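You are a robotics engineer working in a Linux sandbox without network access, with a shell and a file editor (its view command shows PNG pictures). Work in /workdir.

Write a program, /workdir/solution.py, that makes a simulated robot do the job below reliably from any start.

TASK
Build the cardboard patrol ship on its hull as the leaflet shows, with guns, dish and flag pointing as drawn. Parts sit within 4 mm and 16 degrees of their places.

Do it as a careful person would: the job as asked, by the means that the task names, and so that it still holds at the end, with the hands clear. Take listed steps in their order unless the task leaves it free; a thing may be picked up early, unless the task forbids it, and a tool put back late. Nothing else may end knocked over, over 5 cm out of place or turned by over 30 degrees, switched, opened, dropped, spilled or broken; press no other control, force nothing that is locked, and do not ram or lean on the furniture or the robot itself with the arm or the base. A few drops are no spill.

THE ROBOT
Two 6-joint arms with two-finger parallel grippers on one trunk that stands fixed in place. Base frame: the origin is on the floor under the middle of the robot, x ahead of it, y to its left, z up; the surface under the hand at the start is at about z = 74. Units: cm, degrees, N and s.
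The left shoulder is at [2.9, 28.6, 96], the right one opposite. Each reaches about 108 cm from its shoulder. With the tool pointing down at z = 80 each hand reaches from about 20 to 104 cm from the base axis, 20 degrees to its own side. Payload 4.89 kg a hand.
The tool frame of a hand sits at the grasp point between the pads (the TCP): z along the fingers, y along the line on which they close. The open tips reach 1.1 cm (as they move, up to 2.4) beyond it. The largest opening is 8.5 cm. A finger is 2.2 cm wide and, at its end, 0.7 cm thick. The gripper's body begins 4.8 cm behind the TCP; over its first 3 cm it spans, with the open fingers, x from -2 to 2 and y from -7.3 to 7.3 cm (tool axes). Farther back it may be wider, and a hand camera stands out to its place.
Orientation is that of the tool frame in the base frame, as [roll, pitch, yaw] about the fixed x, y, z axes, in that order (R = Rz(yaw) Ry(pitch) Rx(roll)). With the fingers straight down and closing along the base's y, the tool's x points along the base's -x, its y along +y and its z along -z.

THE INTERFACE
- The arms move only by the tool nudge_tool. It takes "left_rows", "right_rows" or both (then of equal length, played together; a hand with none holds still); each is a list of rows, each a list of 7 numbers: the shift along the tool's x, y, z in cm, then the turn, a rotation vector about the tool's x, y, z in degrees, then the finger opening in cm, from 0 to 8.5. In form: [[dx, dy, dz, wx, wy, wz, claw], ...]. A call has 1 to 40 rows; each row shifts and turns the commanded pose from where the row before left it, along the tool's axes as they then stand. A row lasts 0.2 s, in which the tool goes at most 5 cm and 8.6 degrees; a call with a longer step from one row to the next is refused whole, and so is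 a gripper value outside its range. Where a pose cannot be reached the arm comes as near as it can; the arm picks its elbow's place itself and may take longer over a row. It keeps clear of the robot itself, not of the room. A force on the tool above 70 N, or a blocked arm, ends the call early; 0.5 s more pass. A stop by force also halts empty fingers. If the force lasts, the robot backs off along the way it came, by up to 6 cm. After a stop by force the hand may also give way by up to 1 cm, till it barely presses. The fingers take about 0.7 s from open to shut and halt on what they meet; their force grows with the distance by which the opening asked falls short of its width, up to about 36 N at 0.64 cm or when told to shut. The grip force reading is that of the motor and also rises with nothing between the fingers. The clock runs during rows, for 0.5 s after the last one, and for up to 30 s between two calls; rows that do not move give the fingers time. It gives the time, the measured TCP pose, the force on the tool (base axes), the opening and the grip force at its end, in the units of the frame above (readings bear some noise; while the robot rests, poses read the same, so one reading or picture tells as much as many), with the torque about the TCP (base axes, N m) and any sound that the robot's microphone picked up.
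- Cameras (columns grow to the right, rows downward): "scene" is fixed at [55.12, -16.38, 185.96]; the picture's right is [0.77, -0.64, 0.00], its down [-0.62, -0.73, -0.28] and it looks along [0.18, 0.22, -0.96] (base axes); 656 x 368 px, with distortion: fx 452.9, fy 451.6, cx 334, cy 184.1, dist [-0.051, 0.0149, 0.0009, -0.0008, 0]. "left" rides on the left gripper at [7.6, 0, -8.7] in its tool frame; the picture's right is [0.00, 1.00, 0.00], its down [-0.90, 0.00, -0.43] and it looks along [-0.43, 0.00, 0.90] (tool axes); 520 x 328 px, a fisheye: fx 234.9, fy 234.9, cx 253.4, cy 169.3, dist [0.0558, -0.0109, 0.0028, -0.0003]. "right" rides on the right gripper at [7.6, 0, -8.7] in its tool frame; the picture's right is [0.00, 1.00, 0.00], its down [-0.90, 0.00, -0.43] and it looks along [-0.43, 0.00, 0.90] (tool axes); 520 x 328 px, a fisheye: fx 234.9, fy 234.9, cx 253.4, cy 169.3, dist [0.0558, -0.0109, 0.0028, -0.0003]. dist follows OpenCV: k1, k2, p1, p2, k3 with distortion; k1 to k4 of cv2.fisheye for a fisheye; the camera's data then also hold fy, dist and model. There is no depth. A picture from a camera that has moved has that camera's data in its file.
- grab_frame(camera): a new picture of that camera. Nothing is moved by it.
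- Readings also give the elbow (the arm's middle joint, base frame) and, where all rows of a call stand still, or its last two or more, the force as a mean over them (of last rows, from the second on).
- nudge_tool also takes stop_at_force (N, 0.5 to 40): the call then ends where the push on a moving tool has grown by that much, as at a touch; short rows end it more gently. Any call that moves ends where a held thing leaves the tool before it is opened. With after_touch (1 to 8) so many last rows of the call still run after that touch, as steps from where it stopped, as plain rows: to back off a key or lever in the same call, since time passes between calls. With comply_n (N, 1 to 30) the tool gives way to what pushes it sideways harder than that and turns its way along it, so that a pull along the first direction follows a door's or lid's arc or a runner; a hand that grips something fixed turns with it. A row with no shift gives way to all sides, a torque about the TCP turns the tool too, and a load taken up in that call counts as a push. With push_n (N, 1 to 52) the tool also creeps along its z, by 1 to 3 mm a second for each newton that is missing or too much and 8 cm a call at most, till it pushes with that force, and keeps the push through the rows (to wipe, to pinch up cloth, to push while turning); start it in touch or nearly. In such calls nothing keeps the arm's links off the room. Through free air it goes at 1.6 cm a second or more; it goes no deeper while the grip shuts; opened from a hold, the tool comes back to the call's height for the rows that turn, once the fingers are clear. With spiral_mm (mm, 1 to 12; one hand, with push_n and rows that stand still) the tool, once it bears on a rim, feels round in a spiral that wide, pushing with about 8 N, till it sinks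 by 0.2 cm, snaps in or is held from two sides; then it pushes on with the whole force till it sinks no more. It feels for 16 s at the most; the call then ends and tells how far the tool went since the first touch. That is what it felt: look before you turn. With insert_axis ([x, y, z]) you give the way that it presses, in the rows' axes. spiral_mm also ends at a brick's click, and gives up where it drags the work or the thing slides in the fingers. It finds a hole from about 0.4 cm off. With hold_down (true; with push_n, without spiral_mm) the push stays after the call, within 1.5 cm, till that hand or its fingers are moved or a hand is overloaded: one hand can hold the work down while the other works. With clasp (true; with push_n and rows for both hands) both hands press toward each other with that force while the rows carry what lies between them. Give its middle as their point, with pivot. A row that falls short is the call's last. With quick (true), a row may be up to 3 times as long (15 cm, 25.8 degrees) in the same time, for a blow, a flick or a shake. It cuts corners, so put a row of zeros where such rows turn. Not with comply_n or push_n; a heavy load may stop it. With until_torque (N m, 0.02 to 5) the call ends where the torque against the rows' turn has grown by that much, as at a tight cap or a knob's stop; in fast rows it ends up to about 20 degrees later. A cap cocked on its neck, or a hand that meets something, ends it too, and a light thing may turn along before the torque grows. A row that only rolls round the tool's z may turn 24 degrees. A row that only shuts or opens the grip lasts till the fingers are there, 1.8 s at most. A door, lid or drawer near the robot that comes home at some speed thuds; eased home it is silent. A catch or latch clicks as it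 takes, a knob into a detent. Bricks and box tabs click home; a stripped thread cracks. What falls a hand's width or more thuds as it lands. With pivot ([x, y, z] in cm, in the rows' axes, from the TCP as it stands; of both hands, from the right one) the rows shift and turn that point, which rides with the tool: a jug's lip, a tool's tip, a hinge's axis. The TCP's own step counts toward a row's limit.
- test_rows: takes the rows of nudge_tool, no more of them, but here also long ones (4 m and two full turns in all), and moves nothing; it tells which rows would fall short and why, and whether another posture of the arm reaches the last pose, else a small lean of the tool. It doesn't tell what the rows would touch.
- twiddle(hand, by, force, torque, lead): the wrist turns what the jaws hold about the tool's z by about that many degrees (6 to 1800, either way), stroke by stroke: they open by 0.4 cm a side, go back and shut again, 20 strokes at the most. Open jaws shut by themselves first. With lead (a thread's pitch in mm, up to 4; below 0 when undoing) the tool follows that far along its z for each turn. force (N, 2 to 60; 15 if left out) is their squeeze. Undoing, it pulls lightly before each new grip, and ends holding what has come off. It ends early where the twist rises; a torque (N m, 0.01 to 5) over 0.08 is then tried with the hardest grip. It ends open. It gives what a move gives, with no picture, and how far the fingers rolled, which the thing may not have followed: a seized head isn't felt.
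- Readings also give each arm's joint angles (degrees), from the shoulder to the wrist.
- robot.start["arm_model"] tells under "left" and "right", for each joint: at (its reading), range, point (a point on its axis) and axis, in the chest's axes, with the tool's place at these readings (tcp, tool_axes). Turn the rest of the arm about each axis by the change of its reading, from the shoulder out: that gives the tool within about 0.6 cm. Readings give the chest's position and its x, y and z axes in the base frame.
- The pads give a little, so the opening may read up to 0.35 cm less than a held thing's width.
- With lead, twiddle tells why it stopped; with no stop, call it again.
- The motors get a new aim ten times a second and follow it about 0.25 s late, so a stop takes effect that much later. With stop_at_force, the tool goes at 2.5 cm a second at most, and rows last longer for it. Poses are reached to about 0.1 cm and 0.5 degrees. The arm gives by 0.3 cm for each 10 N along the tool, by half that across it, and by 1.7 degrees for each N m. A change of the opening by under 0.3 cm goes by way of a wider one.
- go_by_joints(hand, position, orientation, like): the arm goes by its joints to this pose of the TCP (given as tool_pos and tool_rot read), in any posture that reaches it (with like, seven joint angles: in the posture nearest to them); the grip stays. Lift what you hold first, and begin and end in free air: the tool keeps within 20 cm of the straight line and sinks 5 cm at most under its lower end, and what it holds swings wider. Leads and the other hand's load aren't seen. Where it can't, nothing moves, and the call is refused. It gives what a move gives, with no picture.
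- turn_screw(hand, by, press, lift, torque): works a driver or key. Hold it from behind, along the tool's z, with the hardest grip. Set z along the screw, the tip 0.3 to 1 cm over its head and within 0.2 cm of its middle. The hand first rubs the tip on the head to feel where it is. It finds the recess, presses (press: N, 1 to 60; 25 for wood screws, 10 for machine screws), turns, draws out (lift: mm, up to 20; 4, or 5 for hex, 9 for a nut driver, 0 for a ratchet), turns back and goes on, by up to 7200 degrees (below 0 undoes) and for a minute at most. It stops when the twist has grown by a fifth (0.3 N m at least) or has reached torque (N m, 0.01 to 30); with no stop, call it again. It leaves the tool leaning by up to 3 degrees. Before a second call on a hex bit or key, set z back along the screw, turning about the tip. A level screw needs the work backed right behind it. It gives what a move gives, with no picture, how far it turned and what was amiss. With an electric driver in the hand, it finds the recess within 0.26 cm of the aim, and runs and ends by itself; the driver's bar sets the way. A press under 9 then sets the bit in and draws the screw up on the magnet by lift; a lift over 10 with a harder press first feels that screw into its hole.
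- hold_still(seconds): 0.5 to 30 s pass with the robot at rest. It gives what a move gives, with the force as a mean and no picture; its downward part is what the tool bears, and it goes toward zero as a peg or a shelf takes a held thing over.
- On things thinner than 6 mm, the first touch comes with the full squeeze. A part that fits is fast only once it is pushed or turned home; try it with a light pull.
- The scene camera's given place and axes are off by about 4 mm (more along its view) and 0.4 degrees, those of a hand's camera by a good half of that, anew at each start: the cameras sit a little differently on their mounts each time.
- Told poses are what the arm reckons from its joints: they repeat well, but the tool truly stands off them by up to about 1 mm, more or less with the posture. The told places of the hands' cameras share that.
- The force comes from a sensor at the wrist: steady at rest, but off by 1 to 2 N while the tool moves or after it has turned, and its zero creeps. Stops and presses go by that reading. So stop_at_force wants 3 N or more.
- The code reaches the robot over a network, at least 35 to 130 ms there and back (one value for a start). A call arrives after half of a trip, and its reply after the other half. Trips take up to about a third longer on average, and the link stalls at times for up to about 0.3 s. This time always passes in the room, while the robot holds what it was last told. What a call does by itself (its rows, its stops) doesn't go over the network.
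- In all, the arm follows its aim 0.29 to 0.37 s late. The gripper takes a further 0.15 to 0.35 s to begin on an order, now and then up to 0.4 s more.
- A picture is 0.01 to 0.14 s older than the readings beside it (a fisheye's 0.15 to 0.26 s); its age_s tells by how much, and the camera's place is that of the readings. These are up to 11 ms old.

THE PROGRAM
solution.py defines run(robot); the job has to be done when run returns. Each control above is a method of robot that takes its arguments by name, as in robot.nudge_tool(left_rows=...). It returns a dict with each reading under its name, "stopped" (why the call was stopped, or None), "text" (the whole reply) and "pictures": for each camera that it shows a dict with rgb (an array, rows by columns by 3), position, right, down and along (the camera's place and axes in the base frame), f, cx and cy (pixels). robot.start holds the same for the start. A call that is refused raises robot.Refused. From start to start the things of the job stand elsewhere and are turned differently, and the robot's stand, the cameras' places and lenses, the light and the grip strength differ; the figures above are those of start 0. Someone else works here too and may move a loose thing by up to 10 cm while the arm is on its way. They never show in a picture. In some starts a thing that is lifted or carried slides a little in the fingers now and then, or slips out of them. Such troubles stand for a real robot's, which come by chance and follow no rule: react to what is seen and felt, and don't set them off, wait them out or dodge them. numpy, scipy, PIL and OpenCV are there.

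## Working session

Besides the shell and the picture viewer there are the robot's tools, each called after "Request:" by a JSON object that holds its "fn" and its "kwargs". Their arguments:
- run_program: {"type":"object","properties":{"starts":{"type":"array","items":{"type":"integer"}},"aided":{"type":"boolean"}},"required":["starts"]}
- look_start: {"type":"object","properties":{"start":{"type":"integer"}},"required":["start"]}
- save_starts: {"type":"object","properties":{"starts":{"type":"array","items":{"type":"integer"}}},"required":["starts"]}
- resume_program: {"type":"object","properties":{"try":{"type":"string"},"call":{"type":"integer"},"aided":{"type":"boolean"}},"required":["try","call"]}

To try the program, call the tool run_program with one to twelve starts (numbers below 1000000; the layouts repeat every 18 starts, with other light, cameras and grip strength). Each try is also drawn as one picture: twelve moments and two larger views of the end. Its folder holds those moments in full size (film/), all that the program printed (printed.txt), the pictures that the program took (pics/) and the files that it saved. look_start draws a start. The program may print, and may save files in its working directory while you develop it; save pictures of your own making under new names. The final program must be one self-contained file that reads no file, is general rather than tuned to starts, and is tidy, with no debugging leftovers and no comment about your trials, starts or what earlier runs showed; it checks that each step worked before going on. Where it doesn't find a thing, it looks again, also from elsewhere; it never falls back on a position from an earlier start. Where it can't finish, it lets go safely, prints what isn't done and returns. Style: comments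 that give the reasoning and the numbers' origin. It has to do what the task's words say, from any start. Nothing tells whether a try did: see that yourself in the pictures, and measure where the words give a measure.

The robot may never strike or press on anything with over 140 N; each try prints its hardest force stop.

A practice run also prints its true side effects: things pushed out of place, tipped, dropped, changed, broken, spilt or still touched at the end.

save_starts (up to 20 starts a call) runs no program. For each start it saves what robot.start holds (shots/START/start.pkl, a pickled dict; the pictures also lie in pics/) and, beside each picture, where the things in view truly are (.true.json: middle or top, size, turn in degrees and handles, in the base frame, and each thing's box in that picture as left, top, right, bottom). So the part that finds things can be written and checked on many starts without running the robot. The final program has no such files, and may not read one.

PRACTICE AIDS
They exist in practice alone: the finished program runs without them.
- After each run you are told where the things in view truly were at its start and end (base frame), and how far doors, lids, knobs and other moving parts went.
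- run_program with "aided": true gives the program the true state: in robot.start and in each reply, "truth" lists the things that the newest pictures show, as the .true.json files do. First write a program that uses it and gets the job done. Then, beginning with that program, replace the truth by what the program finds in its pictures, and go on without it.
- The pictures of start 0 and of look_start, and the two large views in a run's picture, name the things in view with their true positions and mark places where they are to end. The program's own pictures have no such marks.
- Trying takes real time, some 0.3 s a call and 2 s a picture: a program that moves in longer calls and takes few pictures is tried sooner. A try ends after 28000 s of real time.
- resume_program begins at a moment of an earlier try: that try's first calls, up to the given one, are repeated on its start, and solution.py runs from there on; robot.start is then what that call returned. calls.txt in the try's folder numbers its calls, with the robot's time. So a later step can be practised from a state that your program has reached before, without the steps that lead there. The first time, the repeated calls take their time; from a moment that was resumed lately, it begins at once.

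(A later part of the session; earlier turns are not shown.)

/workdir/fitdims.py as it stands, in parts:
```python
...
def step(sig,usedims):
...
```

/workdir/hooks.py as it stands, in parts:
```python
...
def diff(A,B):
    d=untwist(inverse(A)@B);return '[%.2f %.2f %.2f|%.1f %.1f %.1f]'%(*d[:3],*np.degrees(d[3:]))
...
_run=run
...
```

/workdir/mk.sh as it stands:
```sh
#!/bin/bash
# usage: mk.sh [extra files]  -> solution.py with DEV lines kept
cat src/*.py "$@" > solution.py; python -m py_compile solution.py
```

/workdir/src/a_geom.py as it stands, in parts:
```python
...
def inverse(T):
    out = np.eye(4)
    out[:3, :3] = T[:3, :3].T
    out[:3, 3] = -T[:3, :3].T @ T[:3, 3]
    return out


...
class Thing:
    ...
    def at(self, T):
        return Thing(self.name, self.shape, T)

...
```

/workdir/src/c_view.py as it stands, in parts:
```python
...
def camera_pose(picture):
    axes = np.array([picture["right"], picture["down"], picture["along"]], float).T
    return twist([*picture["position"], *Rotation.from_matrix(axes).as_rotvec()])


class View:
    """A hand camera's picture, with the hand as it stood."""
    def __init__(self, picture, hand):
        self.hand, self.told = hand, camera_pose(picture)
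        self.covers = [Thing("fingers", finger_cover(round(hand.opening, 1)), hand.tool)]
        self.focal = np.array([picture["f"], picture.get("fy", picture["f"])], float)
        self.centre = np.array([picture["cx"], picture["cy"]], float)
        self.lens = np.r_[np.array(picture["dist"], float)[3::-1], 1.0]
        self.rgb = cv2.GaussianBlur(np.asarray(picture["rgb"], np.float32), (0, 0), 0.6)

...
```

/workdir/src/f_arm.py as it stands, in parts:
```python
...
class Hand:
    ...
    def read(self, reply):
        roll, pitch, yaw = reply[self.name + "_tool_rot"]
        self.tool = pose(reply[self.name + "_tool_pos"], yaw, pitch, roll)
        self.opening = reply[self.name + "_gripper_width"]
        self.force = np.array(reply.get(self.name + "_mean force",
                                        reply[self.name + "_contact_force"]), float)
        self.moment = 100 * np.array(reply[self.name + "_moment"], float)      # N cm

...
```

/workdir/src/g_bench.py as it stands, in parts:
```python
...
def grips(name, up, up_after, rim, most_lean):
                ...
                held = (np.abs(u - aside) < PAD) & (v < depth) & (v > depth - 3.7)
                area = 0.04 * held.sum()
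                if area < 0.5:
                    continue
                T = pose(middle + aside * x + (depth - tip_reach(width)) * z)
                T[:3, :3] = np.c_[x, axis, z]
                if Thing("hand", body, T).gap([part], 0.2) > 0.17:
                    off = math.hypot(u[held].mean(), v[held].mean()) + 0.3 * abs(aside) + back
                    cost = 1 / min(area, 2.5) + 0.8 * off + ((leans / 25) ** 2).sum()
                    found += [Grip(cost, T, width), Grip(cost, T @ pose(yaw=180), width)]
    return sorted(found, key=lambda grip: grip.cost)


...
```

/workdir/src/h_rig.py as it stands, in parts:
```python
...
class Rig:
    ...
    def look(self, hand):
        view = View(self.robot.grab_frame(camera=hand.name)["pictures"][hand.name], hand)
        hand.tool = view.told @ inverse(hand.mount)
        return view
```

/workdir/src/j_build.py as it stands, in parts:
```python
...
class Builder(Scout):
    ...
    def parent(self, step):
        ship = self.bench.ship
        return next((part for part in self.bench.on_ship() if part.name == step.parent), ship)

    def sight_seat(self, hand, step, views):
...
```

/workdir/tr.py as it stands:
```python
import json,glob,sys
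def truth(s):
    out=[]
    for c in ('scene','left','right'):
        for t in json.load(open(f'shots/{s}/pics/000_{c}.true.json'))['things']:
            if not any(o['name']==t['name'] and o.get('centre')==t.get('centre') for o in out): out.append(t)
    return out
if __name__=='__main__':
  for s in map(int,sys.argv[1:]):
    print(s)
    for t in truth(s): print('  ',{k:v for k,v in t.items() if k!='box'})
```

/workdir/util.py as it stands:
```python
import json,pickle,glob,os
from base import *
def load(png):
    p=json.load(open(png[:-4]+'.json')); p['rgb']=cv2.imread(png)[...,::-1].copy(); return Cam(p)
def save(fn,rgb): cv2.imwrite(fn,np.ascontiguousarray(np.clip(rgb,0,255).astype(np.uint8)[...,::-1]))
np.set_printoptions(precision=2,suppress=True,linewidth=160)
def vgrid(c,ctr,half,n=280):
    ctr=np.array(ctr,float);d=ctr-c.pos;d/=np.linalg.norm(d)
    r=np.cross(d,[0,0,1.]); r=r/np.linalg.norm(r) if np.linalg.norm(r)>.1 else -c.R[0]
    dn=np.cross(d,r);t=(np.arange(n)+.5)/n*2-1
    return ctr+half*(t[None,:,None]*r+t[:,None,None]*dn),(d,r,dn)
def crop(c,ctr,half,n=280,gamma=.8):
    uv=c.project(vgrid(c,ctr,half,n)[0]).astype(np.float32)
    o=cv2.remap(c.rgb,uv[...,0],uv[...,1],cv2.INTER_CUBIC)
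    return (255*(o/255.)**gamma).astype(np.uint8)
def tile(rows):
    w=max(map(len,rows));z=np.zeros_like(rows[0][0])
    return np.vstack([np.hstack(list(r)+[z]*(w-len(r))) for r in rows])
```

```bash
cd /workdir && cat src/j_build.py hooks.py dev.py lg.py
```

```text
# ---------------------------------------------------------------------------
# Building
# ---------------------------------------------------------------------------


class Builder(Scout):
    def overhead(self, hand, T, height):
        """A pose near T from which the camera looks straight down on where the tips will be."""
        aside = (T - T @ hand.mount)[:3, 3] * [1, 1, 0]
        for share in (1.0, 0.6, 0.3):
            P = shifted(T, share * aside + [0, 0, height])
            if hand.reaches(P) and self.bench.clearance(
                    hand, P, hand.asked, self.bench.obstacles(), 1.2, hand.load) >= 1.2:
                return P
        return hand.drawn_in(shifted(T, [0, 0, height + 2]))

    def pick(self, part, take):
        """Come down on the part in three stages, looking at it after each, and grip it."""
        bench, hand, grip = self.bench, take.hand, take.grip
        hand.asked, views = take.opening, []

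        def tool_at(height):
            return shifted(swung(part, take.swing) @ grip.T, [0, 0, height])

        def confirm(least):
            views.append(self.look(hand))
            was = part.T  #DEV
            refit(part, views, bench.things(), (1, 1, 0.1 if views[1:] else 0.01, 0.1, 0.1, 15))
            log("  see", diff(was, part.T), likeness(part, views[-1:], bench.things()), support(part, views[-1:], bench.things()), part.T[2, 3])  #DEV
            if likeness(part, views[-1:], bench.things()) < least:
                self.lose(part, "it is not where it was")

        # The nearer the hand, the deeper the part lies in its shade.
        self.travel(hand, self.overhead(hand, tool_at(0), 7.5))
        confirm(0.5)
        self.travel(hand, tool_at(np.ptp(part.corners[:, 2]) + 1))
        confirm(0.35)
        self.glide(hand, tool_at(0), 0.5, stop_at_force=8)
        confirm(0.2)
        self.fingers(hand, grip.width - 0.9)
        if abs(hand.opening - grip.width) > 0.3:
            self.fingers(hand, take.opening)
            self.lose(part, "the fingers did not shut on it")
        # The pads turn the part square to them and bring it to their middle.
        held = inverse(hand.tool) @ swung(part, take.swing)
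        pinch = pose([0, 0, tip_reach(grip.width)])
        off = untwist(inverse(pinch) @ held @ grip.T @ pinch) * [1, 0, 1, 0, 1, 0]
        hand.load = part.at(pinch @ twist(off) @ inverse(pinch) @ inverse(grip.T))
        log("  shut", diff(held, hand.load.T), "dw", hand.opening - grip.width)  #DEV
        bench.loose.remove(part)

    def look_with_load(self, hand):
        """A picture past the held part, after checking in it that the part has not slid."""
        view = self.look(hand)
        held = hand.load.at(hand.tool @ hand.load.T)
        seen = held.at(held.T)
        fit([(seen, [view])], (), (0.2, 0.1, 0.2, 0.3, 5, 0.3), (4, 2, 1.2, 0.9), hand.tool[:3, :3])
        shift = np.abs(view.project(seen.corners) - view.project(held.corners)).mean(0)
        log("  load", (seen.middle - held.middle) @ hand.tool[:3, :3], apart(seen.T, held.T)[1], "sup", support(held, [view]), support(seen, [view]), "px", shift)  #DEV
        if hand.opening < hand.asked + 0.4:
            raise Trouble("it has slipped out of the fingers")
        if shift[1] > 1.8 or support(seen, [view]) < 0.3:
            raise Trouble("it has slid in the fingers")
        view.covers.append(seen)
        return view

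    def lay(self, plan):
        """Set the held part down on the table."""
        hand = plan.take.hand
        down = plan.goal @ inverse(hand.load.T)
        self.travel(hand, shifted(down, [0, 0, 1.5]))
        self.play({hand: hand.path(hand.aim, down, 0.15)}, stop_at_force=4)
        self.bench.loose.append(self.let_go(hand, plan.opening).at(plan.goal))

    def let_go(self, hand, opening):
        part = hand.load.at(hand.tool @ hand.load.T)
        self.fingers(hand, opening)
        hand.load = None
        self.glide(hand, shifted(hand.aim, [0, 0, np.ptp(part.corners[:, 2]) + 1.5]))
        return part

    def follow_ship(self, views):
        """The hull stands loose, and each arm has it a little elsewhere."""
        bench, ship = self.bench, self.bench.ship
        was = ship.T = pose(ship.T[:3, 3], yaw_of(ship.T))
        fit([(ship, views)], bench.loose, (1, 1, 0.1, 0.02, 0.02, 5), (5, 3, 1.5, 0.9))
        log("  ship", diff(was, ship.T), ship.T[:3, 3], support(ship, views[-1:], bench.loose))  #DEV

    def parent(self, step):
        ship = self.bench.ship
        return next((part for part in self.bench.on_ship() if part.name == step.parent), ship)

    def sight_seat(self, hand, step, views):
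        views.append(self.look_with_load(hand))
        self.follow_ship(views)
        parent = self.parent(step)
        if parent is not self.bench.ship and views[1:]:
            was = parent.T  #DEV
            fit([(parent, views)], [self.bench.ship], (0.05, 0.05, 0.05, 0.02, 0.02, 1), (1.5, 0.9))
            log("  parent", diff(was, parent.T), support(parent, views, [self.bench.ship]))  #DEV
        return parent.T @ step.seat

    def probe(self, hand, T, depth):
        """Lower the part just past the taper of its peg, toward the tool pose T.

        The arm gives, so a miss presses with 10 N at most. Gives None if the part went
        on freely, else the way to which it wants to go (zero: nothing tells).
        """
        above, below = (shifted(T, [0, 0, depth + z]) for z in (0.25, -0.4))
        for _ in range(2):
            self.glide(hand, above, 0.5)
            if np.linalg.norm((hand.tool - above)[:2, 3]) < 0.08:
                break
        force, moment = hand.force, hand.moment
        self.play({hand: hand.path(hand.aim, below, 0.15) + [below] * 2})
        force, moment = hand.force - force, hand.moment - moment
        log("  PROBE", (hand.tool - below)[:3, 3], "F", force, "M", moment)  #DEV
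        if force[2] < 2.5:
            return None
        if hand.load.name == "tube bundle":
            # Its flat ends meet the slot's rim squarely; the torque tells which end does.
            lever = np.cross(force, moment) / (force @ force) * [1, 1, 0]
            if np.linalg.norm(lever) > 1.2:
                along = (T @ hand.load.T)[:3, 1]
                return -along * np.sign(along @ lever)
        on_taper = hand.tool[2, 3] - below[2, 3] < 0.34 and np.hypot(*force[:2]) > 0.25 * force[2]
        return unit(force * [1, 1, 0]) * on_taper

    def insert(self, step, plan):
        bench, hand, views = self.bench, plan.take.hand, []
        seat = self.parent(step).T @ step.seat
        turn = inverse(seat) @ plan.goal
        hold = turn @ inverse(hand.load.T)
        self.travel(hand, self.overhead(hand, seat @ hold, 6.0))
        seat = self.sight_seat(hand, step, views)
        self.travel(hand, shifted(seat @ hold, [0, 0, step.depth + 1]))
        # A peg's taper leads in from 0.18 cm off, so the tries are 0.2 cm apart.
        for x, y in ((0, 0), (0, 0), (0.2, 0), (-0.2, 0), (0, 0.2), (0, -0.2)):
            seat = self.sight_seat(hand, step, views)
            T = shifted(seat @ hold, apply(pose(yaw=yaw_and_lean(hand.aim)[0]), [x, y, 0]))
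            for _ in range(4):
                way = self.probe(hand, T, step.depth)
                if way is None or not way.any():
                    break
                T = shifted(T, 0.08 * way)
            if way is None:
                break
            self.glide(hand, shifted(T, [0, 0, step.depth + 1]))
            views = []
        else:
            raise Trouble("it does not go on")
        self.play({hand: hand.path(hand.aim, shifted(T, [0, 0, 0.05]), 0.2)}, stop_at_force=6)
        log("  DOWN", (hand.tool - T)[:3, 3], hand.force)  #DEV
        part = self.let_go(hand, plan.opening).at(self.parent(step).T @ step.seat @ turn)
        views = [self.look(hand)]
        bench.mounted.append(part.at(inverse(bench.ship.T) @ part.T))
        bench.rebuild_ship()
        self.follow_ship(views)
        part = bench.on_ship()[-1]
        was = part.T
        before = support(part, views, bench.on_ship()[:-1])
        fit([(part, views)], bench.on_ship()[:-1], (0.1, 0.1, 0.1, 1, 1, 5), (3, 2, 1.2, 0.9))
        log("  SEATED", diff(was @ inverse(turn), part.T @ inverse(turn)), before, support(part, views, bench.on_ship()[:-1]))  #DEV

    def recover(self, plan):
        """Get the hand clear, and set down what it still holds."""
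        bench, hand = self.bench, plan.take.hand
        if hand.load:
            self.play({hand: [hand.aim] * 3})
            held = hand.load.at(hand.tool @ hand.load.T)
            if hand.opening < hand.asked + 0.4:
                self.last_seen[held.name], hand.load = held.middle, None
            else:
                spots = free_spots(bench, self.hands, held)
                self.lay(plan_setting_down(bench, held, plan.take, spots, np.eye(4), lambda goal: True))
        self.glide(hand, hand.drawn_in(shifted(hand.aim, [0, 0, 5])))

    def mount(self, step):
        bench = self.bench
        for _ in range(8):
            plan = None
            try:
                seat = self.parent(step).T @ step.seat
                parts = [part for part in bench.loose if part.name == step.name] or [self.seek(step.name)]
                part = min(parts, key=lambda p: np.linalg.norm(p.middle - seat[:3, 3]))
                direct = plan_mounting(bench, self.hands, part, seat)
                plan = direct or plan_relay(bench, self.hands, part, seat)
                if not plan:
                    break
                log("STEP", step.name, "direct" if direct else "RELAY", plan.take.hand.name, "lean", 180 - tilt_of(plan.take.grip.T), "swing", plan.take.swing, "w", plan.take.grip.width, "cost", plan.cost)  #DEV
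                self.pick(part, plan.take)
                if direct:
                    return self.insert(step, plan)
                self.lay(plan)
            except Trouble as trouble:
                print(f"{step.name}: {trouble}")
                log("TROUBLE", trouble)  #DEV
                if plan:
                    self.recover(plan)
        raise Trouble(f"the {step.name} could not be mounted")


def run(robot):
    builder = Builder(robot)
    builder.survey()
    for step in LEAFLET[len(builder.bench.mounted):]:
        builder.mount(step)
    for hand in builder.hands:
        builder.travel(hand, tool_pose([42, 60 * hand.side, 110]))


# ---- development hooks ----
import pickle,time
np.set_printoptions(precision=2,suppress=True,linewidth=200)
CALLS=[0,0.0]
def log(*a): print('%4d'%CALLS[0],*[('%.2f'%x if isinstance(x,(float,np.floating)) else x) for x in a],flush=True)
def diff(A,B):
    d=untwist(inverse(A)@B);return '[%.2f %.2f %.2f|%.1f %.1f %.1f]'%(*d[:3],*np.degrees(d[3:]))
class Counting:
    def __init__(s,r): s.r=r;s.start=r.start;s.Refused=r.Refused
    def __getattr__(s,n):
        def f(**k):
            CALLS[0]+=1;rep=getattr(s.r,n)(**k);CALLS[1]=rep.get('clock',CALLS[1])
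            extra={a:b for a,b in rep.items() if not a.startswith(('left_','right_','chest','left j','right j')) and a not in('text','pictures','stopped','clock','taken','truth')}
            if extra: log('   extra',extra)
            if n=='grab_frame': s.pic=rep['pictures'][k['camera']]
            return rep
        return f
def dump(b,tag):
    t=lambda p:p and (p.name,p.T)
    pickle.dump(dict(calls=CALLS[0],table=b.bench.table,mat=b.bench.mat,ship=b.bench.ship.T,loose=[t(p) for p in b.bench.loose],mounted=[t(p) for p in b.bench.mounted],
       hands=[{**h.__dict__,'load':t(h.load)} for h in b.hands]),open('state_%s.pkl'%tag,'wb'))
    log('CHECKPOINT',tag,'clock',CALLS[1],'cpu',time.process_time())
def restore(robot,fn):
    d=pickle.load(open(fn,'rb'));b=Builder.__new__(Builder);b.robot=robot;B=b.bench=Bench();t=lambda p:p and Thing(p[0],SHAPES[p[0]],p[1])
    CALLS[0]=d['calls'];B.table=d['table'];B.mat=d['mat'];B.ship=t(('hull',d['ship']));B.loose=[t(p) for p in d['loose']];B.mounted=[t(p) for p in d['mounted']];B.rebuild_ship()
    b.hands=[];b.last_seen={};b.refuted=[]
    for h in d['hands']:
        H=Hand.__new__(Hand);H.__dict__.update(h);H.load=t(H.load);b.hands.append(H)
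    return b
_look=Rig.look
def look(s,hand):
    v=_look(s,hand)
    with open('views.pkl','ab') as f: pickle.dump(dict(call=CALLS[0],hand=hand.name,pic={**s.robot.pic,'rgb':cv2.imencode('.png',s.robot.pic['rgb'])[1]},tools={h.name:(h.tool,h.opening,h.load and (h.load.name,h.load.T)) for h in s.hands}),f)
    return v
Rig.look=look
_mount=Builder.mount
def mount(s,step):
    dump(s,len(s.bench.mounted));_mount(s,step)
Builder.mount=mount
_run=run
RESUME=None
def run(robot):
    global Builder
    robot=Counting(robot)
    if RESUME:
        b=restore(robot,RESUME);b.survey=lambda:None;Builder=lambda r:b
    _run(robot)
    print('\n'*3000)
import json,pickle,glob,os,sys,time
os.environ.setdefault('OPENBLAS_NUM_THREADS','1')
for _f in sorted(glob.glob('/workdir/src/*.py')): exec(compile(open(_f).read(),_f,'exec'))
from util import save,tile
from tr import truth
def loadpic(png):
    p=json.load(open(png[:-4]+'.json')); p['rgb']=cv2.imread(png)[...,::-1].copy(); return p
def survey(s):
    st,log=pickle.load(open(sorted(glob.glob(f'/workdir/runs/*_start{s}/survey.pkl'))[-1],'rb'))
    H={n:Hand(n,st) for n in('left','right')};V=[]
    for k,p,rep in log: H[k].read(rep);V.append(View(p,H[k]))
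    return H,V
def log(*a): print(*[('%.2f'%x if isinstance(x,(float,np.floating)) else x) for x in a])
def diff(A,B):
    d=untwist(inverse(A)@B);return '[%.2f %.2f %.2f|%.1f %.1f %.1f]'%(*d[:3],*np.degrees(d[3:]))
def rundir(n):
    n=str(n);return glob.glob('/workdir/runs/%03d_start%s'%(int(n.split('_')[0]),n.split('_')[1] if '_' in n else '*'))[0]
def loadrun(n,state=0,lo=0,hi=1e9):
    d=rundir(n);S=pickle.load(open(f'{d}/state_{state}.pkl','rb'));t=lambda p:p and Thing(p[0],SHAPES[p[0]],p[1])
    H={}
    for h in S['hands']:
        x=Hand.__new__(Hand);x.__dict__.update(h);H[x.name]=x
    B=Bench();B.table=S['table'];B.mat=S['mat'];B.ship=t(('hull',S['ship']));B.loose=[t(p) for p in S['loose']];B.mounted=[t(p) for p in S['mounted']];B.rebuild_ship()
    V={};f=open(d+'/views.pkl','rb')
    while True:
        try:r=pickle.load(f)
        except EOFError:break
        h=H[r['hand']];h.tool,h.opening,ld=r['tools'][h.name]
        if not lo<=r['call']<=hi: continue
        v=View({**r['pic'],'rgb':cv2.imdecode(r['pic']['rgb'],1)},h);v.tool=h.tool;v.opening=h.opening;v.load=t(ld);v.tools=r['tools'];V[r['call']]=v
    return H,B,V
def overlay(v,things,ctr=None,half=None,S=2,others=(),gamma=.7):
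    im=255*(np.clip(v.rgb,0,255)/255)**gamma;o=np.zeros(2)
    if ctr is not None:
        o=np.rint(v.project(np.array(ctr,float))-half);im=cv2.warpAffine(im,np.array([[1,0,-o[0]],[0,1,-o[1]]]),(2*half,2*half))
    im=cv2.resize(im,None,fx=S,fy=S,interpolation=cv2.INTER_CUBIC)
    for th in things:
        e=Edges(th,v,others)
        for u in (v.project(apply(th.T,e.points))-o+.5)*S:
            if 0<=u[0]<im.shape[1] and 0<=u[1]<im.shape[0]: im[int(u[1]):int(u[1])+1+(S>3),int(u[0]):int(u[0])+1+(S>3)]=(255,0,0)
    return im
import sys,re,glob
from itertools import groupby
def rundir(n):
    return glob.glob('/workdir/runs/%03d_start%s'%(int(n.split('_')[0]),n.split('_')[1] if '_' in n else '*'))
for d in sorted(rundir(sys.argv[1])):
  print('==',d);o=''
  for l in open(d+'/printed.txt'):
    w=l.split()
    if len(w)<2 or w[1] in('mv','found','shut','DOWN','CHECKPOINT') or not w[0].isdigit() and ':' in l and 'Error' not in l or w[0]=='mat':continue
    n=re.findall(r'-?\d+\.\d*',l)
    if w[1]=='STEP':print(o);o='%s %s'%(w[0],re.sub(r'(direct |lean 0.00 |swing 0 |eft|ight| cost.*)','',' '.join(w[2:])))
    elif w[1]=='see':o+=' s'+n[6][1:]
    elif w[1]=='load':o+=' L%s/%s'%(n[5][1:],n[7][:3])
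    elif w[1]=='ship':o+=' h'+n[-1][1:] if float(n[-1])<.55 else ''
    elif w[1]=='parent':o+=' p(%s,%s,%s)'%tuple(n[:3]) if max(abs(float(x)) for x in n[:3])>.06 else ''
    elif w[1]=='PROBE':o+=' P' if float(n[5])<2.5 else ' P[%s F%s,%s,%s]'%tuple(n[2:6])
    elif w[1]=='SEATED':o+=' ok%.2f/%s'%(sum(float(x)**2 for x in n[:3])**.5,n[-1][1:])
    else:o+=' | '+' '.join(w[1:])[:170]
  print(o)
```

View /workdir/tmp/leaf.png

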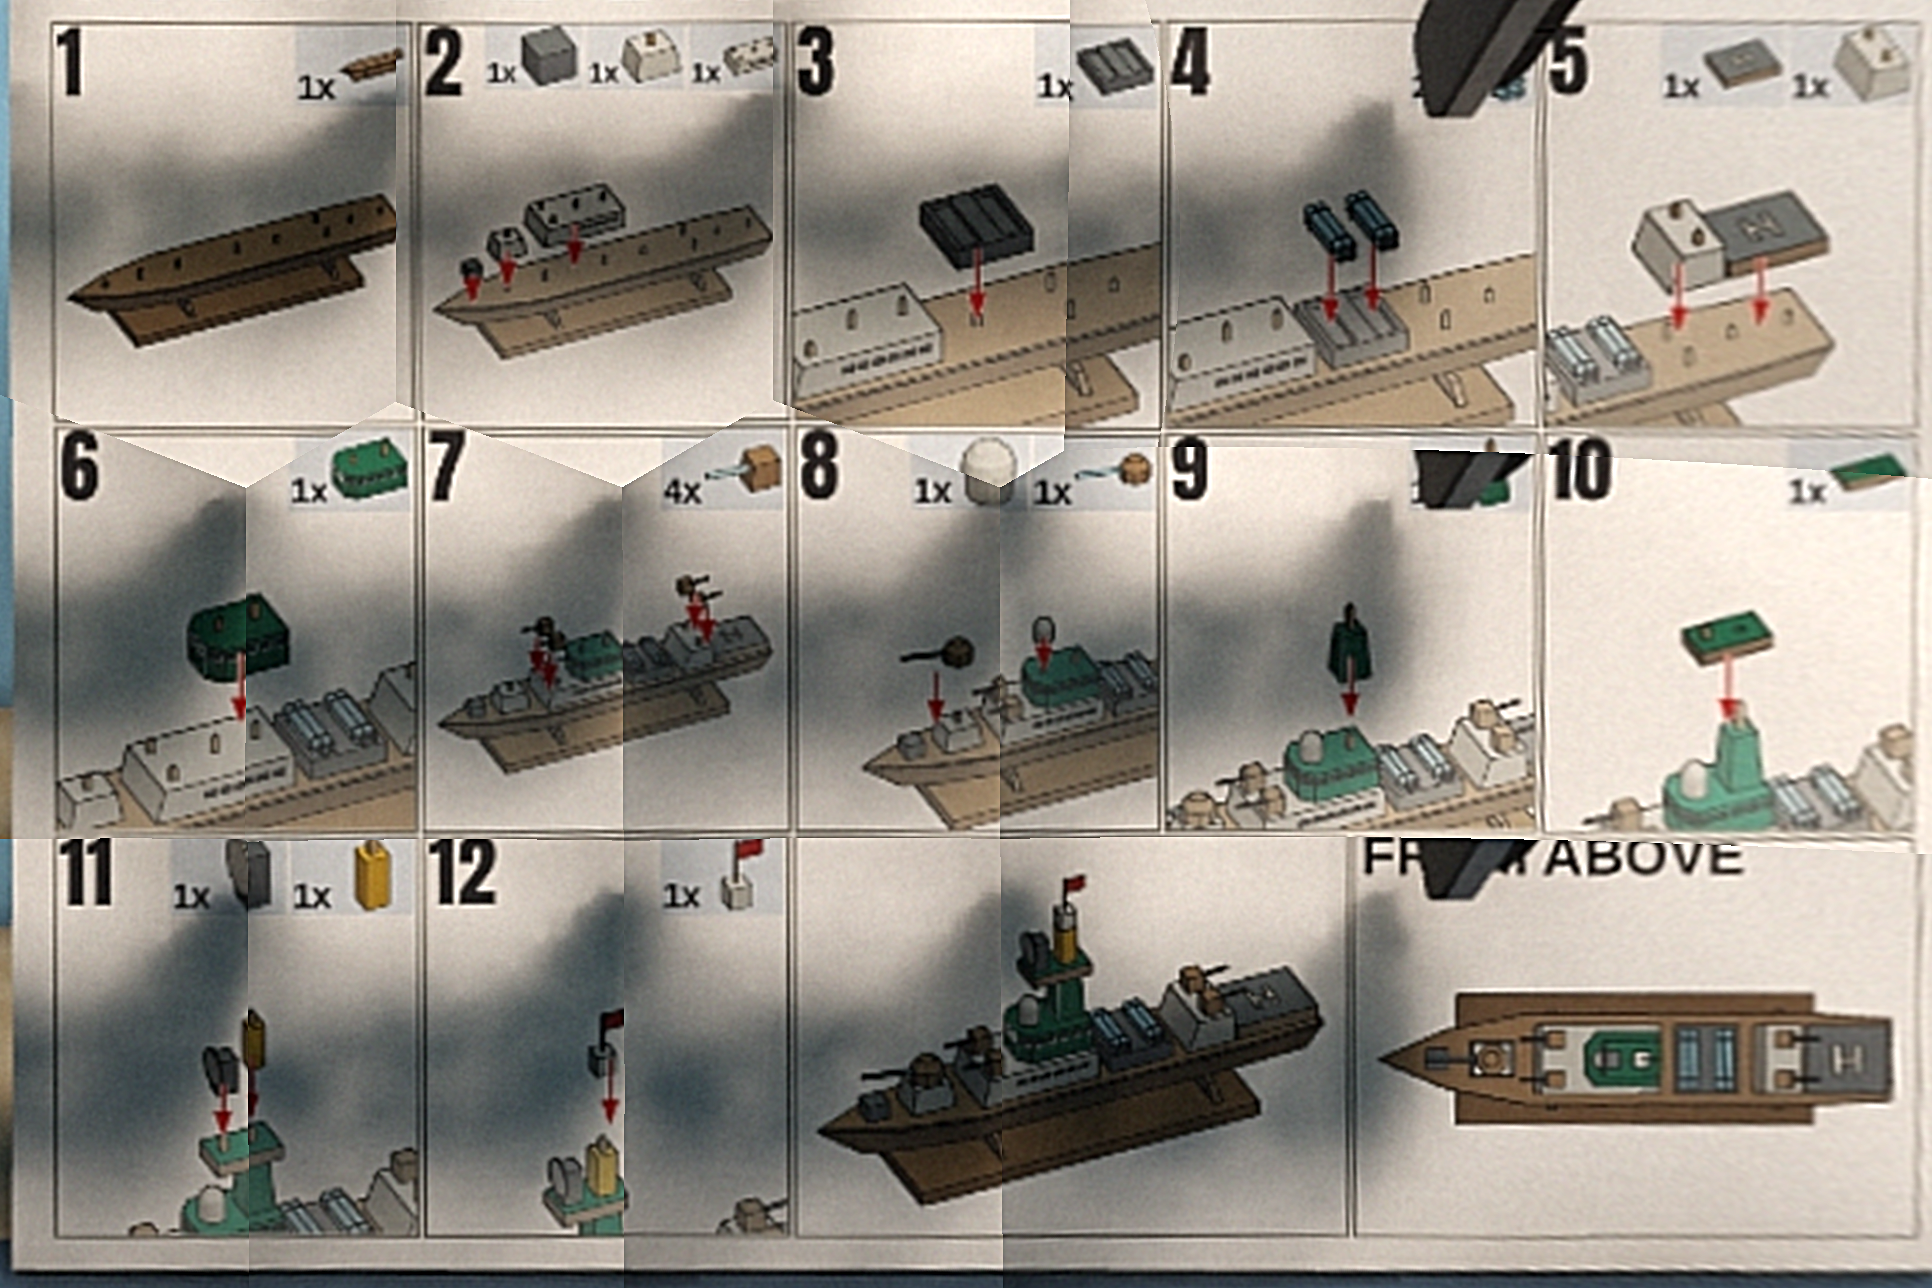

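```bash
cd /workdir && ls runs runs/011_start16 | head -60 && python lg.py 11 && cat tplan.py && cat tr.py util.py
```

```text
runs:
002_start0
003_start16
004_start16
005_start0
005_start1
005_start2
006_start1
006_start12
006_start14
006_start17
006_start6
006_start7
006_start9
007_start16
008_start16
009_start16
010_start16
011_start16

runs/011_start16:
calls.txt
film
film.png
pics
printed.txt
solution.py
state_0.pkl
state_1.pkl
state_10.pkl
state_11.pkl
state_12.pkl
state_13.pkl
state_14.pkl
state_15.pkl
state_16.pkl
state_17.pkl
state_18.pkl
state_19.pkl
state_2.pkl
state_3.pkl
state_4.pkl
state_5.pkl
state_6.pkl
state_7.pkl
state_8.pkl
state_9.pkl
views.pkl
== /workdir/runs/011_start16
 | cal left [ 0.09 -0.05 0.08 0.29 0.17 -0.05] [58.71 -1.99 74. ] 0.73 | cal right [ 0.17 0.03 -0.03 0.18 0.17 0.24] [58.56 -1.96 74.02] 0.75
65 anchor locker l w 1.80 s.87 s.57 s.57 L.67/1.8 | TROUBLE it has slid in the fingers
81 anchor locker l w 1.80 s.88 s.69 s.68 L.77/0.2 L.68/0.1 P ok0.02/.77
98 gun platform l w 2.94 s.71 s.78 s.76 L.79/1.3 L.77/1.2 P[0.34 F-0.86,0.97,7.1] L.75/1.3 P[0.15 F-2.4,0.46,3.18] P[0.12 F-0.86,-1.25,3.32] P ok0.02/.79
123 deckhouse l w 5.80 s.83 s.82 s.80 L.83/0.1 L.83/0.1 P[0.32 F-1.59,0.07,6.81] L.83/0.1 P[0.31 F-1.78,-0.09,7.36] L.84/0.1 P[0.37 F-0.97,1.26,7.02] L.83/0.1 P[0.18 F-1.17,1.16,4.06] P[0.11 F-0.81,1.15,3.1] P | extra {'stopped in row 3 (left hand)': "the force on the tool changed by as much as was asked; the commanded pose now lies on the row's line, as far along as the tool got ok0.02/.87
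156 tube cradle l w 5.80 s.84 s.82 s.84 L.80/1.9 | TROUBLE it has slid in the fingers | extra {'stopped in row 11 (left hand)': "the force on the tool changed by as much as was asked; the commanded pose now lies on the row's line, as far along as the tool go
171 tube cradle l w 5.80 s.81 s.87 s.86 L.81/2.2 | TROUBLE it has slid in the fingers
186 tube cradle l w 5.80 s.81 s.85 s.84 L.80/2.0 | TROUBLE it has slid in the fingers
201 tube cradle l w 5.80 s.80 s.84 s.85 L.80/2.2 | TROUBLE it has slid in the fingers
216 tube cradle l w 5.80 s.82 s.86 s.85 L.82/2.2 | TROUBLE it has slid in the fingers
231 tube cradle l w 5.80 s.81 s.84 s.86 L.80/1.7 L.80/1.7 P[0.24 F-3.15,0.17,4.35] P[0.17 F-1.24,0.48,4.18] P ok0.03/.84
252 tube bundle r w 5.00 s.89 s.59 s.64 L.72/1.3 L.86/1.2 P ok0.04/.74
270 tube bundle l w 5.00 s.86 s.67 s.73 L.70/2.8 | TROUBLE it has slid in the fingers | extra {'stopped in row 10 (left hand)': "the force on the tool changed by as much as was asked; the commanded pose now lies on the row's line, as far along as the tool go
286 tube bundle r w 5.00 s.79 s.71 s.67 L.77/0.5 L.86/0.6 P ok0.07/.63
305 helideck r w 7.00 s.91 s.72 s.79 L.76/0.3 L.79/0.0 P ok0.07/.85
322 hangar r w 5.80 s.82 s.82 s.81 L.82/0.1 L.79/0.3 P[0.19 F-1.06,-0.86,3.77] P ok0.11/.78
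341 bridge l w 4.60 s.77 s.66 s.63 L.57/0.9 L.57/1.0 P[0.35 F-2.13,0.82,9.05] L.57/1.0 P[0.11 F-1.53,-0.38,3.54] P ok0.09/.75
365 small gun l w 1.40 s.70 s.73 s.74 L.51/2.8 | TROUBLE it has slid in the fingers
380 small gun l w 1.40 s.88 s.65 s.69 L.55/1.6 L.43/1.8 | TROUBLE it has slid in the fingers
397 small gun l w 1.40 s.85 s.68 s.71 L.60/2.5 | TROUBLE it has slid in the fingers
412 small gun l w 1.40 s.87 s.67 s.67 L.50/1.8 | TROUBLE it has slid in the fingers
427 small gun l w 1.40 s.88 s.68 s.69 L.48/2.3 | TROUBLE it has slid in the fingers
442 small gun l w 1.40 s.87 s.67 s.71 L.50/1.2 L.46/1.5 P[0.14 F-3.59,0.2,3.81] P ok0.08/.74
461 small gun r w 1.40 s.72 s.75 s.69 L.70/1.1 L.56/1.3 P[0.48 F-1.64,-1.02,10.42] L.57/1.1 P[0.44 F-1.85,-1.17,8.39] L.58/1.0 P ok0.06/.72
487 small gun r w 1.40 s.80 s.75 s.71 L.72/0.7 L.65/0.8 P ok0.05/.81
504 small gun r w 1.40 s.85 s.65 s.65 L.71/0.9 L.69/1.2 P ok0.09/.81
521 radome r w 1.80 s.66 s.64 s.65 L.54/2.3 | TROUBLE it has slid in the fingers
536 radome r w 1.80 s.89 s.79 s.64 L.56/1.4 L.69/1.7 P ok0.16/.86
553 main gun l w 2.50 s.90 s.68 s.66 L.68/0.4 L.68/0.5 P[0.13 F-1.68,0.71,3.77] P ok0.07/.60
573 mast tower l w 2.34 s.62 s.71 s.74 L.77/2.1 | TROUBLE it has slid in the fingers
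588 mast tower l w 2.34 s.75 s.74 s.75 L.79/1.6 L.77/1.8 | TROUBLE it has slid in the fingers
605 mast tower r w 2.34 s.57 s.61 s.63 L.74/0.4 L.67/0.5 P ok0.11/.55
623 mast platform r w 5.00 s.72 s.72 s.68 L.75/0.8 L.67/0.8 p(0.06,0.09,0.01) P ok0.14/.72
640 radar dish r w 1.40 s.70 s.77 s.78 L.77/0.1 L.75/0.1 p(0.02,0.09,0.05) P ok0.12/.82
657 mast r w 1.40 s.64 s.69 s.69 L.68/0.5 L.67/0.5 p(0.07,0.09,-0.02) P ok0.09/.67
674 red flag r w 1.30 s.56 s.71 s.69 L.58/0.9 L.66/0.8 p(-0.08,0.03,0.06) P ok0.11/.75
from dev import *
def truebench(s):
    st=pickle.load(open(f'shots/{s}/start.pkl','rb'));hands=[Hand(n,st) for n in('left','right')];b=Bench()
    for t in truth(s):
        n=t['name'].replace('model ','')
        if n not in SHAPES: continue
        T=pose(t['centre'][:2]+[74],t['yaw'])@pose(-SHAPES[n].middle*[1,1,0]);th=Thing(n,SHAPES[n],T)
        if n=='hull': b.ship=th
        else: b.loose.append(th)
    try: x,y=pickle.load(open(f'tmp/cal{s}.pkl','rb'))[:2]
    except: x,y=b.ship.T[:2,3]+[9.5,0]
    b.mat=pose([x,y,74]);return b,hands
if __name__=='__main__':
  for s in map(int,sys.argv[1:]):
    b,hands=truebench(s);out=[];t0=time.time()
    for st in LEAFLET:
        par=next((m.T for m in b.mounted if m.name==st.parent),np.eye(4));seat=b.ship.T@par@st.seat
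        part=next((p for p in b.loose if p.name==st.name),None)
        if not part:
            part=Thing(st.name,SHAPES[st.name],b.ship.T);part.T=pose(free_spots(b,hands,part)[0],np.random.rand()*360);b.loose.append(part)
        t1=time.time();p=plan_mounting(b,hands,part,seat);o=st.name[-4:]+':'
        d=lambda p:'%s%d/%.1f'%(p.take.hand.name[0],180-tilt_of(p.take.grip.T)+.5,p.cost)+('s%d'%p.take.swing if p.take.swing else '') if p else 'NONE'
        if not p:
            p=plan_relay(b,hands,part,seat);o+='RELAY '+d(p)+'>'
            if p: part.T=p.goal;p=plan_mounting(b,hands,part,seat)
        o+=d(p)
        if time.time()-t1>2:o+='(%.0fs)'%(time.time()-t1)
        if len(sys.argv)<4 or 'E' in o or '(' in o or p.cost>2.8:out.append(o)
        b.loose.remove(part);b.mounted.append(part.at(par@st.seat))
    print(s,*out,round(time.time()-t0))
import json,glob,sys
def truth(s):
    out=[]
    for c in ('scene','left','right'):
        for t in json.load(open(f'shots/{s}/pics/000_{c}.true.json'))['things']:
            if not any(o['name']==t['name'] and o.get('centre')==t.get('centre') for o in out): out.append(t)
    return out
if __name__=='__main__':
  for s in map(int,sys.argv[1:]):
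    print(s)
    for t in truth(s): print('  ',{k:v for k,v in t.items() if k!='box'})
import json,pickle,glob,os
from base import *
def load(png):
    p=json.load(open(png[:-4]+'.json')); p['rgb']=cv2.imread(png)[...,::-1].copy(); return Cam(p)
def save(fn,rgb): cv2.imwrite(fn,np.ascontiguousarray(np.clip(rgb,0,255).astype(np.uint8)[...,::-1]))
np.set_printoptions(precision=2,suppress=True,linewidth=160)
def vgrid(c,ctr,half,n=280):
    ctr=np.array(ctr,float);d=ctr-c.pos;d/=np.linalg.norm(d)
    r=np.cross(d,[0,0,1.]); r=r/np.linalg.norm(r) if np.linalg.norm(r)>.1 else -c.R[0]
    dn=np.cross(d,r);t=(np.arange(n)+.5)/n*2-1
    return ctr+half*(t[None,:,None]*r+t[:,None,None]*dn),(d,r,dn)
def crop(c,ctr,half,n=280,gamma=.8):
    uv=c.project(vgrid(c,ctr,half,n)[0]).astype(np.float32)
    o=cv2.remap(c.rgb,uv[...,0],uv[...,1],cv2.INTER_CUBIC)
    return (255*(o/255.)**gamma).astype(np.uint8)
def tile(rows):
    w=max(map(len,rows));z=np.zeros_like(rows[0][0])
    return np.vstack([np.hstack(list(r)+[z]*(w-len(r))) for r in rows])
```

```bash
cd /workdir && python - <<'E'
import re
def sub(f,a,b,c=1):
    s=open(f).read();assert a in s,(f,a);open(f,'w').write(s.replace(a,b,c))
sub('src/c_view.py','self.hand, self.told = hand, camera_pose(picture)','self.hand, self.told = hand, hand.tool @ hand.mount')
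sub('src/h_rig.py','''        view = View(self.robot.grab_frame(camera=hand.name)["pictures"][hand.name], hand)
        hand.tool = view.told @ inverse(hand.mount)
        return view
''','''        return View(self.robot.grab_frame(camera=hand.name)["pictures"][hand.name], hand)
''')
sub('src/j_build.py','.at(self.parent(step).T @ step.seat @ turn)','.at(self.parent(step).T @ step.seat)')
sub('src/j_build.py','diff(was @ inverse(turn), part.T @ inverse(turn))','diff(was, part.T)')
sub('src/j_build.py','''        view.covers.append(seen)
''','''        hand.load.T[1, 3] += (seen.middle - held.middle) @ hand.tool[:3, 1]
        view.covers.append(seen)
''')
sub('src/j_build.py','''            seat = self.sight_seat(hand, step, views)
            T = shifted''','''            seat = self.sight_seat(hand, step, views)
            hold = turn @ inverse(hand.load.T)
            T = shifted''')
sub('src/j_build.py','''        bench.loose.remove(part)

    def look_with_load''','''        bench.loose.remove(part)
        self.look_with_load(hand)

    def look_with_load''')
sub('src/g_bench.py','((leans / 25) ** 2).sum()','((leans / 25) ** 2).sum() + 0.03 * width')
sub('hooks.py',"    _run(robot)\n","""    try: _run(robot)
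    except Exception:
        import traceback;traceback.print_exc(file=sys.stdout)
""")
sub('hooks.py',"import pickle,time","import pickle,time,sys")
sub('hooks.py',"and a not in(","and not a.startswith('stopped in') and a not in(")
E
./mk.sh hooks.py
```

```text
(no output)
```

Request:
{"fn": "run_program", "kwargs": {"starts": [3,4,8]}}

```text
start 3: the program ran to its end; ended at 813 s after 470 calls; force stops 0; side effects: none; picture: runs/012_start3/film.png
truly, at the start (base frame, cm): model hull middle [61.8, 0.9, 77.6], turned -91.0 degrees; deckhouse middle [77.8, 28.9, 75.8], turned -156.0 degrees; bridge middle [83.0, 4.7, 75.9], turned 5.0 degrees; mast tower middle [79.9, 19.3, 77.1], turned 53.0 degrees; mast platform middle [47.9, -23.9, 75.0], turned 91.0 degrees; mast middle [94.2, -27.5, 76.1], turned 140.0 degrees; radar dish middle [81.3, -20.8, 75.6], turned 142.0 degrees; red flag middle [80.4, -25.1, 76.2], turned -76.0 degrees; radome middle [71.4, -20.7, 75.1], turned -80.0 degrees; gun platform middle [51.4, 9.0, 75.6], turned 145.0 degrees; main gun middle [44.3, 23.8, 74.9], turned 82.0 degrees; anchor locker middle [50.6, -35.1, 74.7], turned 61.0 degrees; tube cradle middle [79.7, 12.8, 74.7], turned -90.0 degrees; tube bundle middle [73.5, 0.9, 74.7], turned 27.0 degrees; tube bundle middle [73.4, -7.9, 74.7], turned -154.0 degrees; hangar middle [73.0, 8.2, 75.8], turned 1.0 degrees
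truly, at the end (base frame, cm): model hull middle [61.8, 0.9, 77.6], turned -91.0 degrees; deckhouse middle [61.9, 4.0, 81.8], turned -91.0 degrees; bridge middle [61.8, 2.0, 84.3], turned -91.0 degrees; mast tower middle [61.8, 0.3, 88.1], turned -1.0 degrees; mast platform middle [61.8, 1.2, 90.0], turned -91.0 degrees; mast middle [61.8, 0.4, 92.1], turned 179.0 degrees; radar dish middle [61.8, 2.8, 91.5], turned -91.0 degrees; red flag middle [61.8, 0.0, 95.5], turned -91.0 degrees; radome middle [61.8, 3.5, 86.1], turned -94.0 degrees; gun platform middle [62.0, 12.9, 81.6], turned 89.0 degrees; main gun middle [62.0, 15.1, 83.1], turned -91.0 degrees; anchor locker middle [62.1, 17.5, 80.7], turned 90.0 degrees; tube cradle middle [61.7, -5.1, 80.7], turned -91.0 degrees; tube bundle middle [61.7, -6.6, 81.7], turned 89.0 degrees; tube bundle middle [61.7, -3.6, 81.7], turned -91.0 degrees; hangar middle [61.6, -11.1, 81.8], turned -91.0 degrees

start 4: the program ran to its end; ended at 642 s after 381 calls; force stops 0; side effects: none; picture: runs/012_start4/film.png
truly, at the start (base frame, cm): model hull middle [63.5, 8.0, 77.6], turned -90.0 degrees; deckhouse middle [76.0, 36.2, 75.8], turned -92.0 degrees; bridge middle [73.8, 24.7, 75.9], turned -68.0 degrees; mast tower middle [48.5, 10.1, 77.1], turned -101.0 degrees; mast platform middle [93.0, -19.4, 75.0], turned 118.0 degrees; mast middle [73.3, 14.0, 76.1], turned 26.0 degrees; radar dish middle [86.2, 6.4, 75.6], turned 178.0 degrees; red flag middle [75.9, -7.8, 76.2], turned -130.0 degrees; radome middle [76.1, -25.3, 75.1], turned -105.0 degrees; gun platform middle [45.2, 34.9, 75.6], turned 67.0 degrees; main gun middle [50.7, 17.5, 74.9], turned 76.0 degrees; anchor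 locker middle [57.9, -19.3, 74.7], turned 148.0 degrees; tube cradle middle [81.7, 22.0, 74.7], turned -93.0 degrees; tube bundle middle [83.0, 14.6, 74.7], turned -117.0 degrees; tube bundle middle [44.0, 19.6, 74.7], turned 133.0 degrees; hangar middle [75.6, -1.0, 75.8], turned 35.0 degrees
truly, at the end (base frame, cm): model hull middle [63.5, 8.0, 77.6], turned -90.0 degrees; deckhouse middle [63.5, 11.1, 81.8], turned -90.0 degrees; bridge middle [63.5, 9.2, 84.3], turned -91.0 degrees; mast tower middle [63.4, 7.5, 88.1], turned -91.0 degrees; mast platform middle [74.9, 5.3, 74.6], turned -62.0 degrees; mast middle [73.3, 14.0, 76.1], turned 26.0 degrees; radar dish middle [86.2, 6.4, 75.6], turned 178.0 degrees; red flag middle [75.9, -7.8, 76.2], turned -130.0 degrees; radome middle [63.5, 10.7, 86.1], turned -88.0 degrees; gun platform middle [63.5, 20.0, 81.6], turned 90.0 degrees; main gun middle [63.5, 22.2, 83.1], turned -91.0 degrees; anchor locker middle [63.5, 24.6, 80.7], turned 180.0 degrees; tube cradle middle [63.5, 2.0, 80.7], turned -89.0 degrees; tube bundle middle [63.5, 3.5, 81.7], turned -89.0 degrees; tube bundle middle [63.5, 0.5, 81.7], turned 90.0 degrees; hangar middle [63.5, -4.0, 81.8], turned -89.0 degrees

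start 8: the program ran to its end; ended at 346 s after 206 calls; force stops 0; side effects: none; picture: runs/012_start8/film.png
truly, at the start (base frame, cm): model hull middle [73.4, 11.0, 77.6], turned -90.0 degrees; deckhouse middle [89.1, 43.4, 75.8], turned 58.0 degrees; bridge middle [88.7, 19.2, 75.9], turned -76.0 degrees; mast tower middle [93.7, 8.9, 77.1], turned 131.0 degrees; mast platform middle [87.8, 8.4, 75.0], turned 103.0 degrees; mast middle [96.1, -0.4, 76.1], turned -152.0 degrees; radar dish middle [82.3, -7.9, 75.6], turned 24.0 degrees; red flag middle [59.1, 18.6, 76.2], turned 33.0 degrees; radome middle [62.4, -8.3, 75.1], turned 154.0 degrees; gun platform middle [61.5, 31.9, 75.6], turned 150.0 degrees; main gun middle [72.5, 48.2, 74.9], turned -29.0 degrees; anchor locker middle [56.9, -10.2, 74.7], turned -27.0 degrees; tube cradle middle [84.3, 30.0, 74.7], turned 179.0 degrees; tube bundle middle [95.6, 18.6, 74.7], turned 26.0 degrees; tube bundle middle [77.7, 38.6, 74.7], turned -17.0 degrees; hangar middle [73.4, -15.6, 75.8], turned 24.0 degrees
truly, at the end (base frame, cm): model hull middle [73.4, 11.0, 77.6], turned -90.0 degrees; deckhouse middle [73.4, 14.1, 81.8], turned -90.0 degrees; bridge middle [88.7, 19.2, 75.9], turned -76.0 degrees; mast tower middle [93.7, 8.9, 77.1], turned 131.0 degrees; mast platform middle [87.8, 8.4, 75.0], turned 103.0 degrees; mast middle [96.1, -0.4, 76.1], turned -152.0 degrees; radar dish middle [82.3, -7.9, 75.6], turned 24.0 degrees; red flag middle [59.1, 18.6, 76.2], turned 33.0 degrees; radome middle [62.4, -8.3, 75.1], turned 154.0 degrees; gun platform middle [73.3, 23.0, 81.6], turned 90.0 degrees; main gun middle [72.5, 48.2, 74.9], turned -29.0 degrees; anchor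 locker middle [73.3, 27.6, 80.7], turned 0.0 degrees; tube cradle middle [73.4, 4.9, 80.7], turned 90.0 degrees; tube bundle middle [73.4, 6.4, 81.7], turned 90.0 degrees; tube bundle middle [73.4, 3.4, 81.7], turned -90.0 degrees; hangar middle [73.4, -15.6, 75.8], turned 24.0 degrees
```

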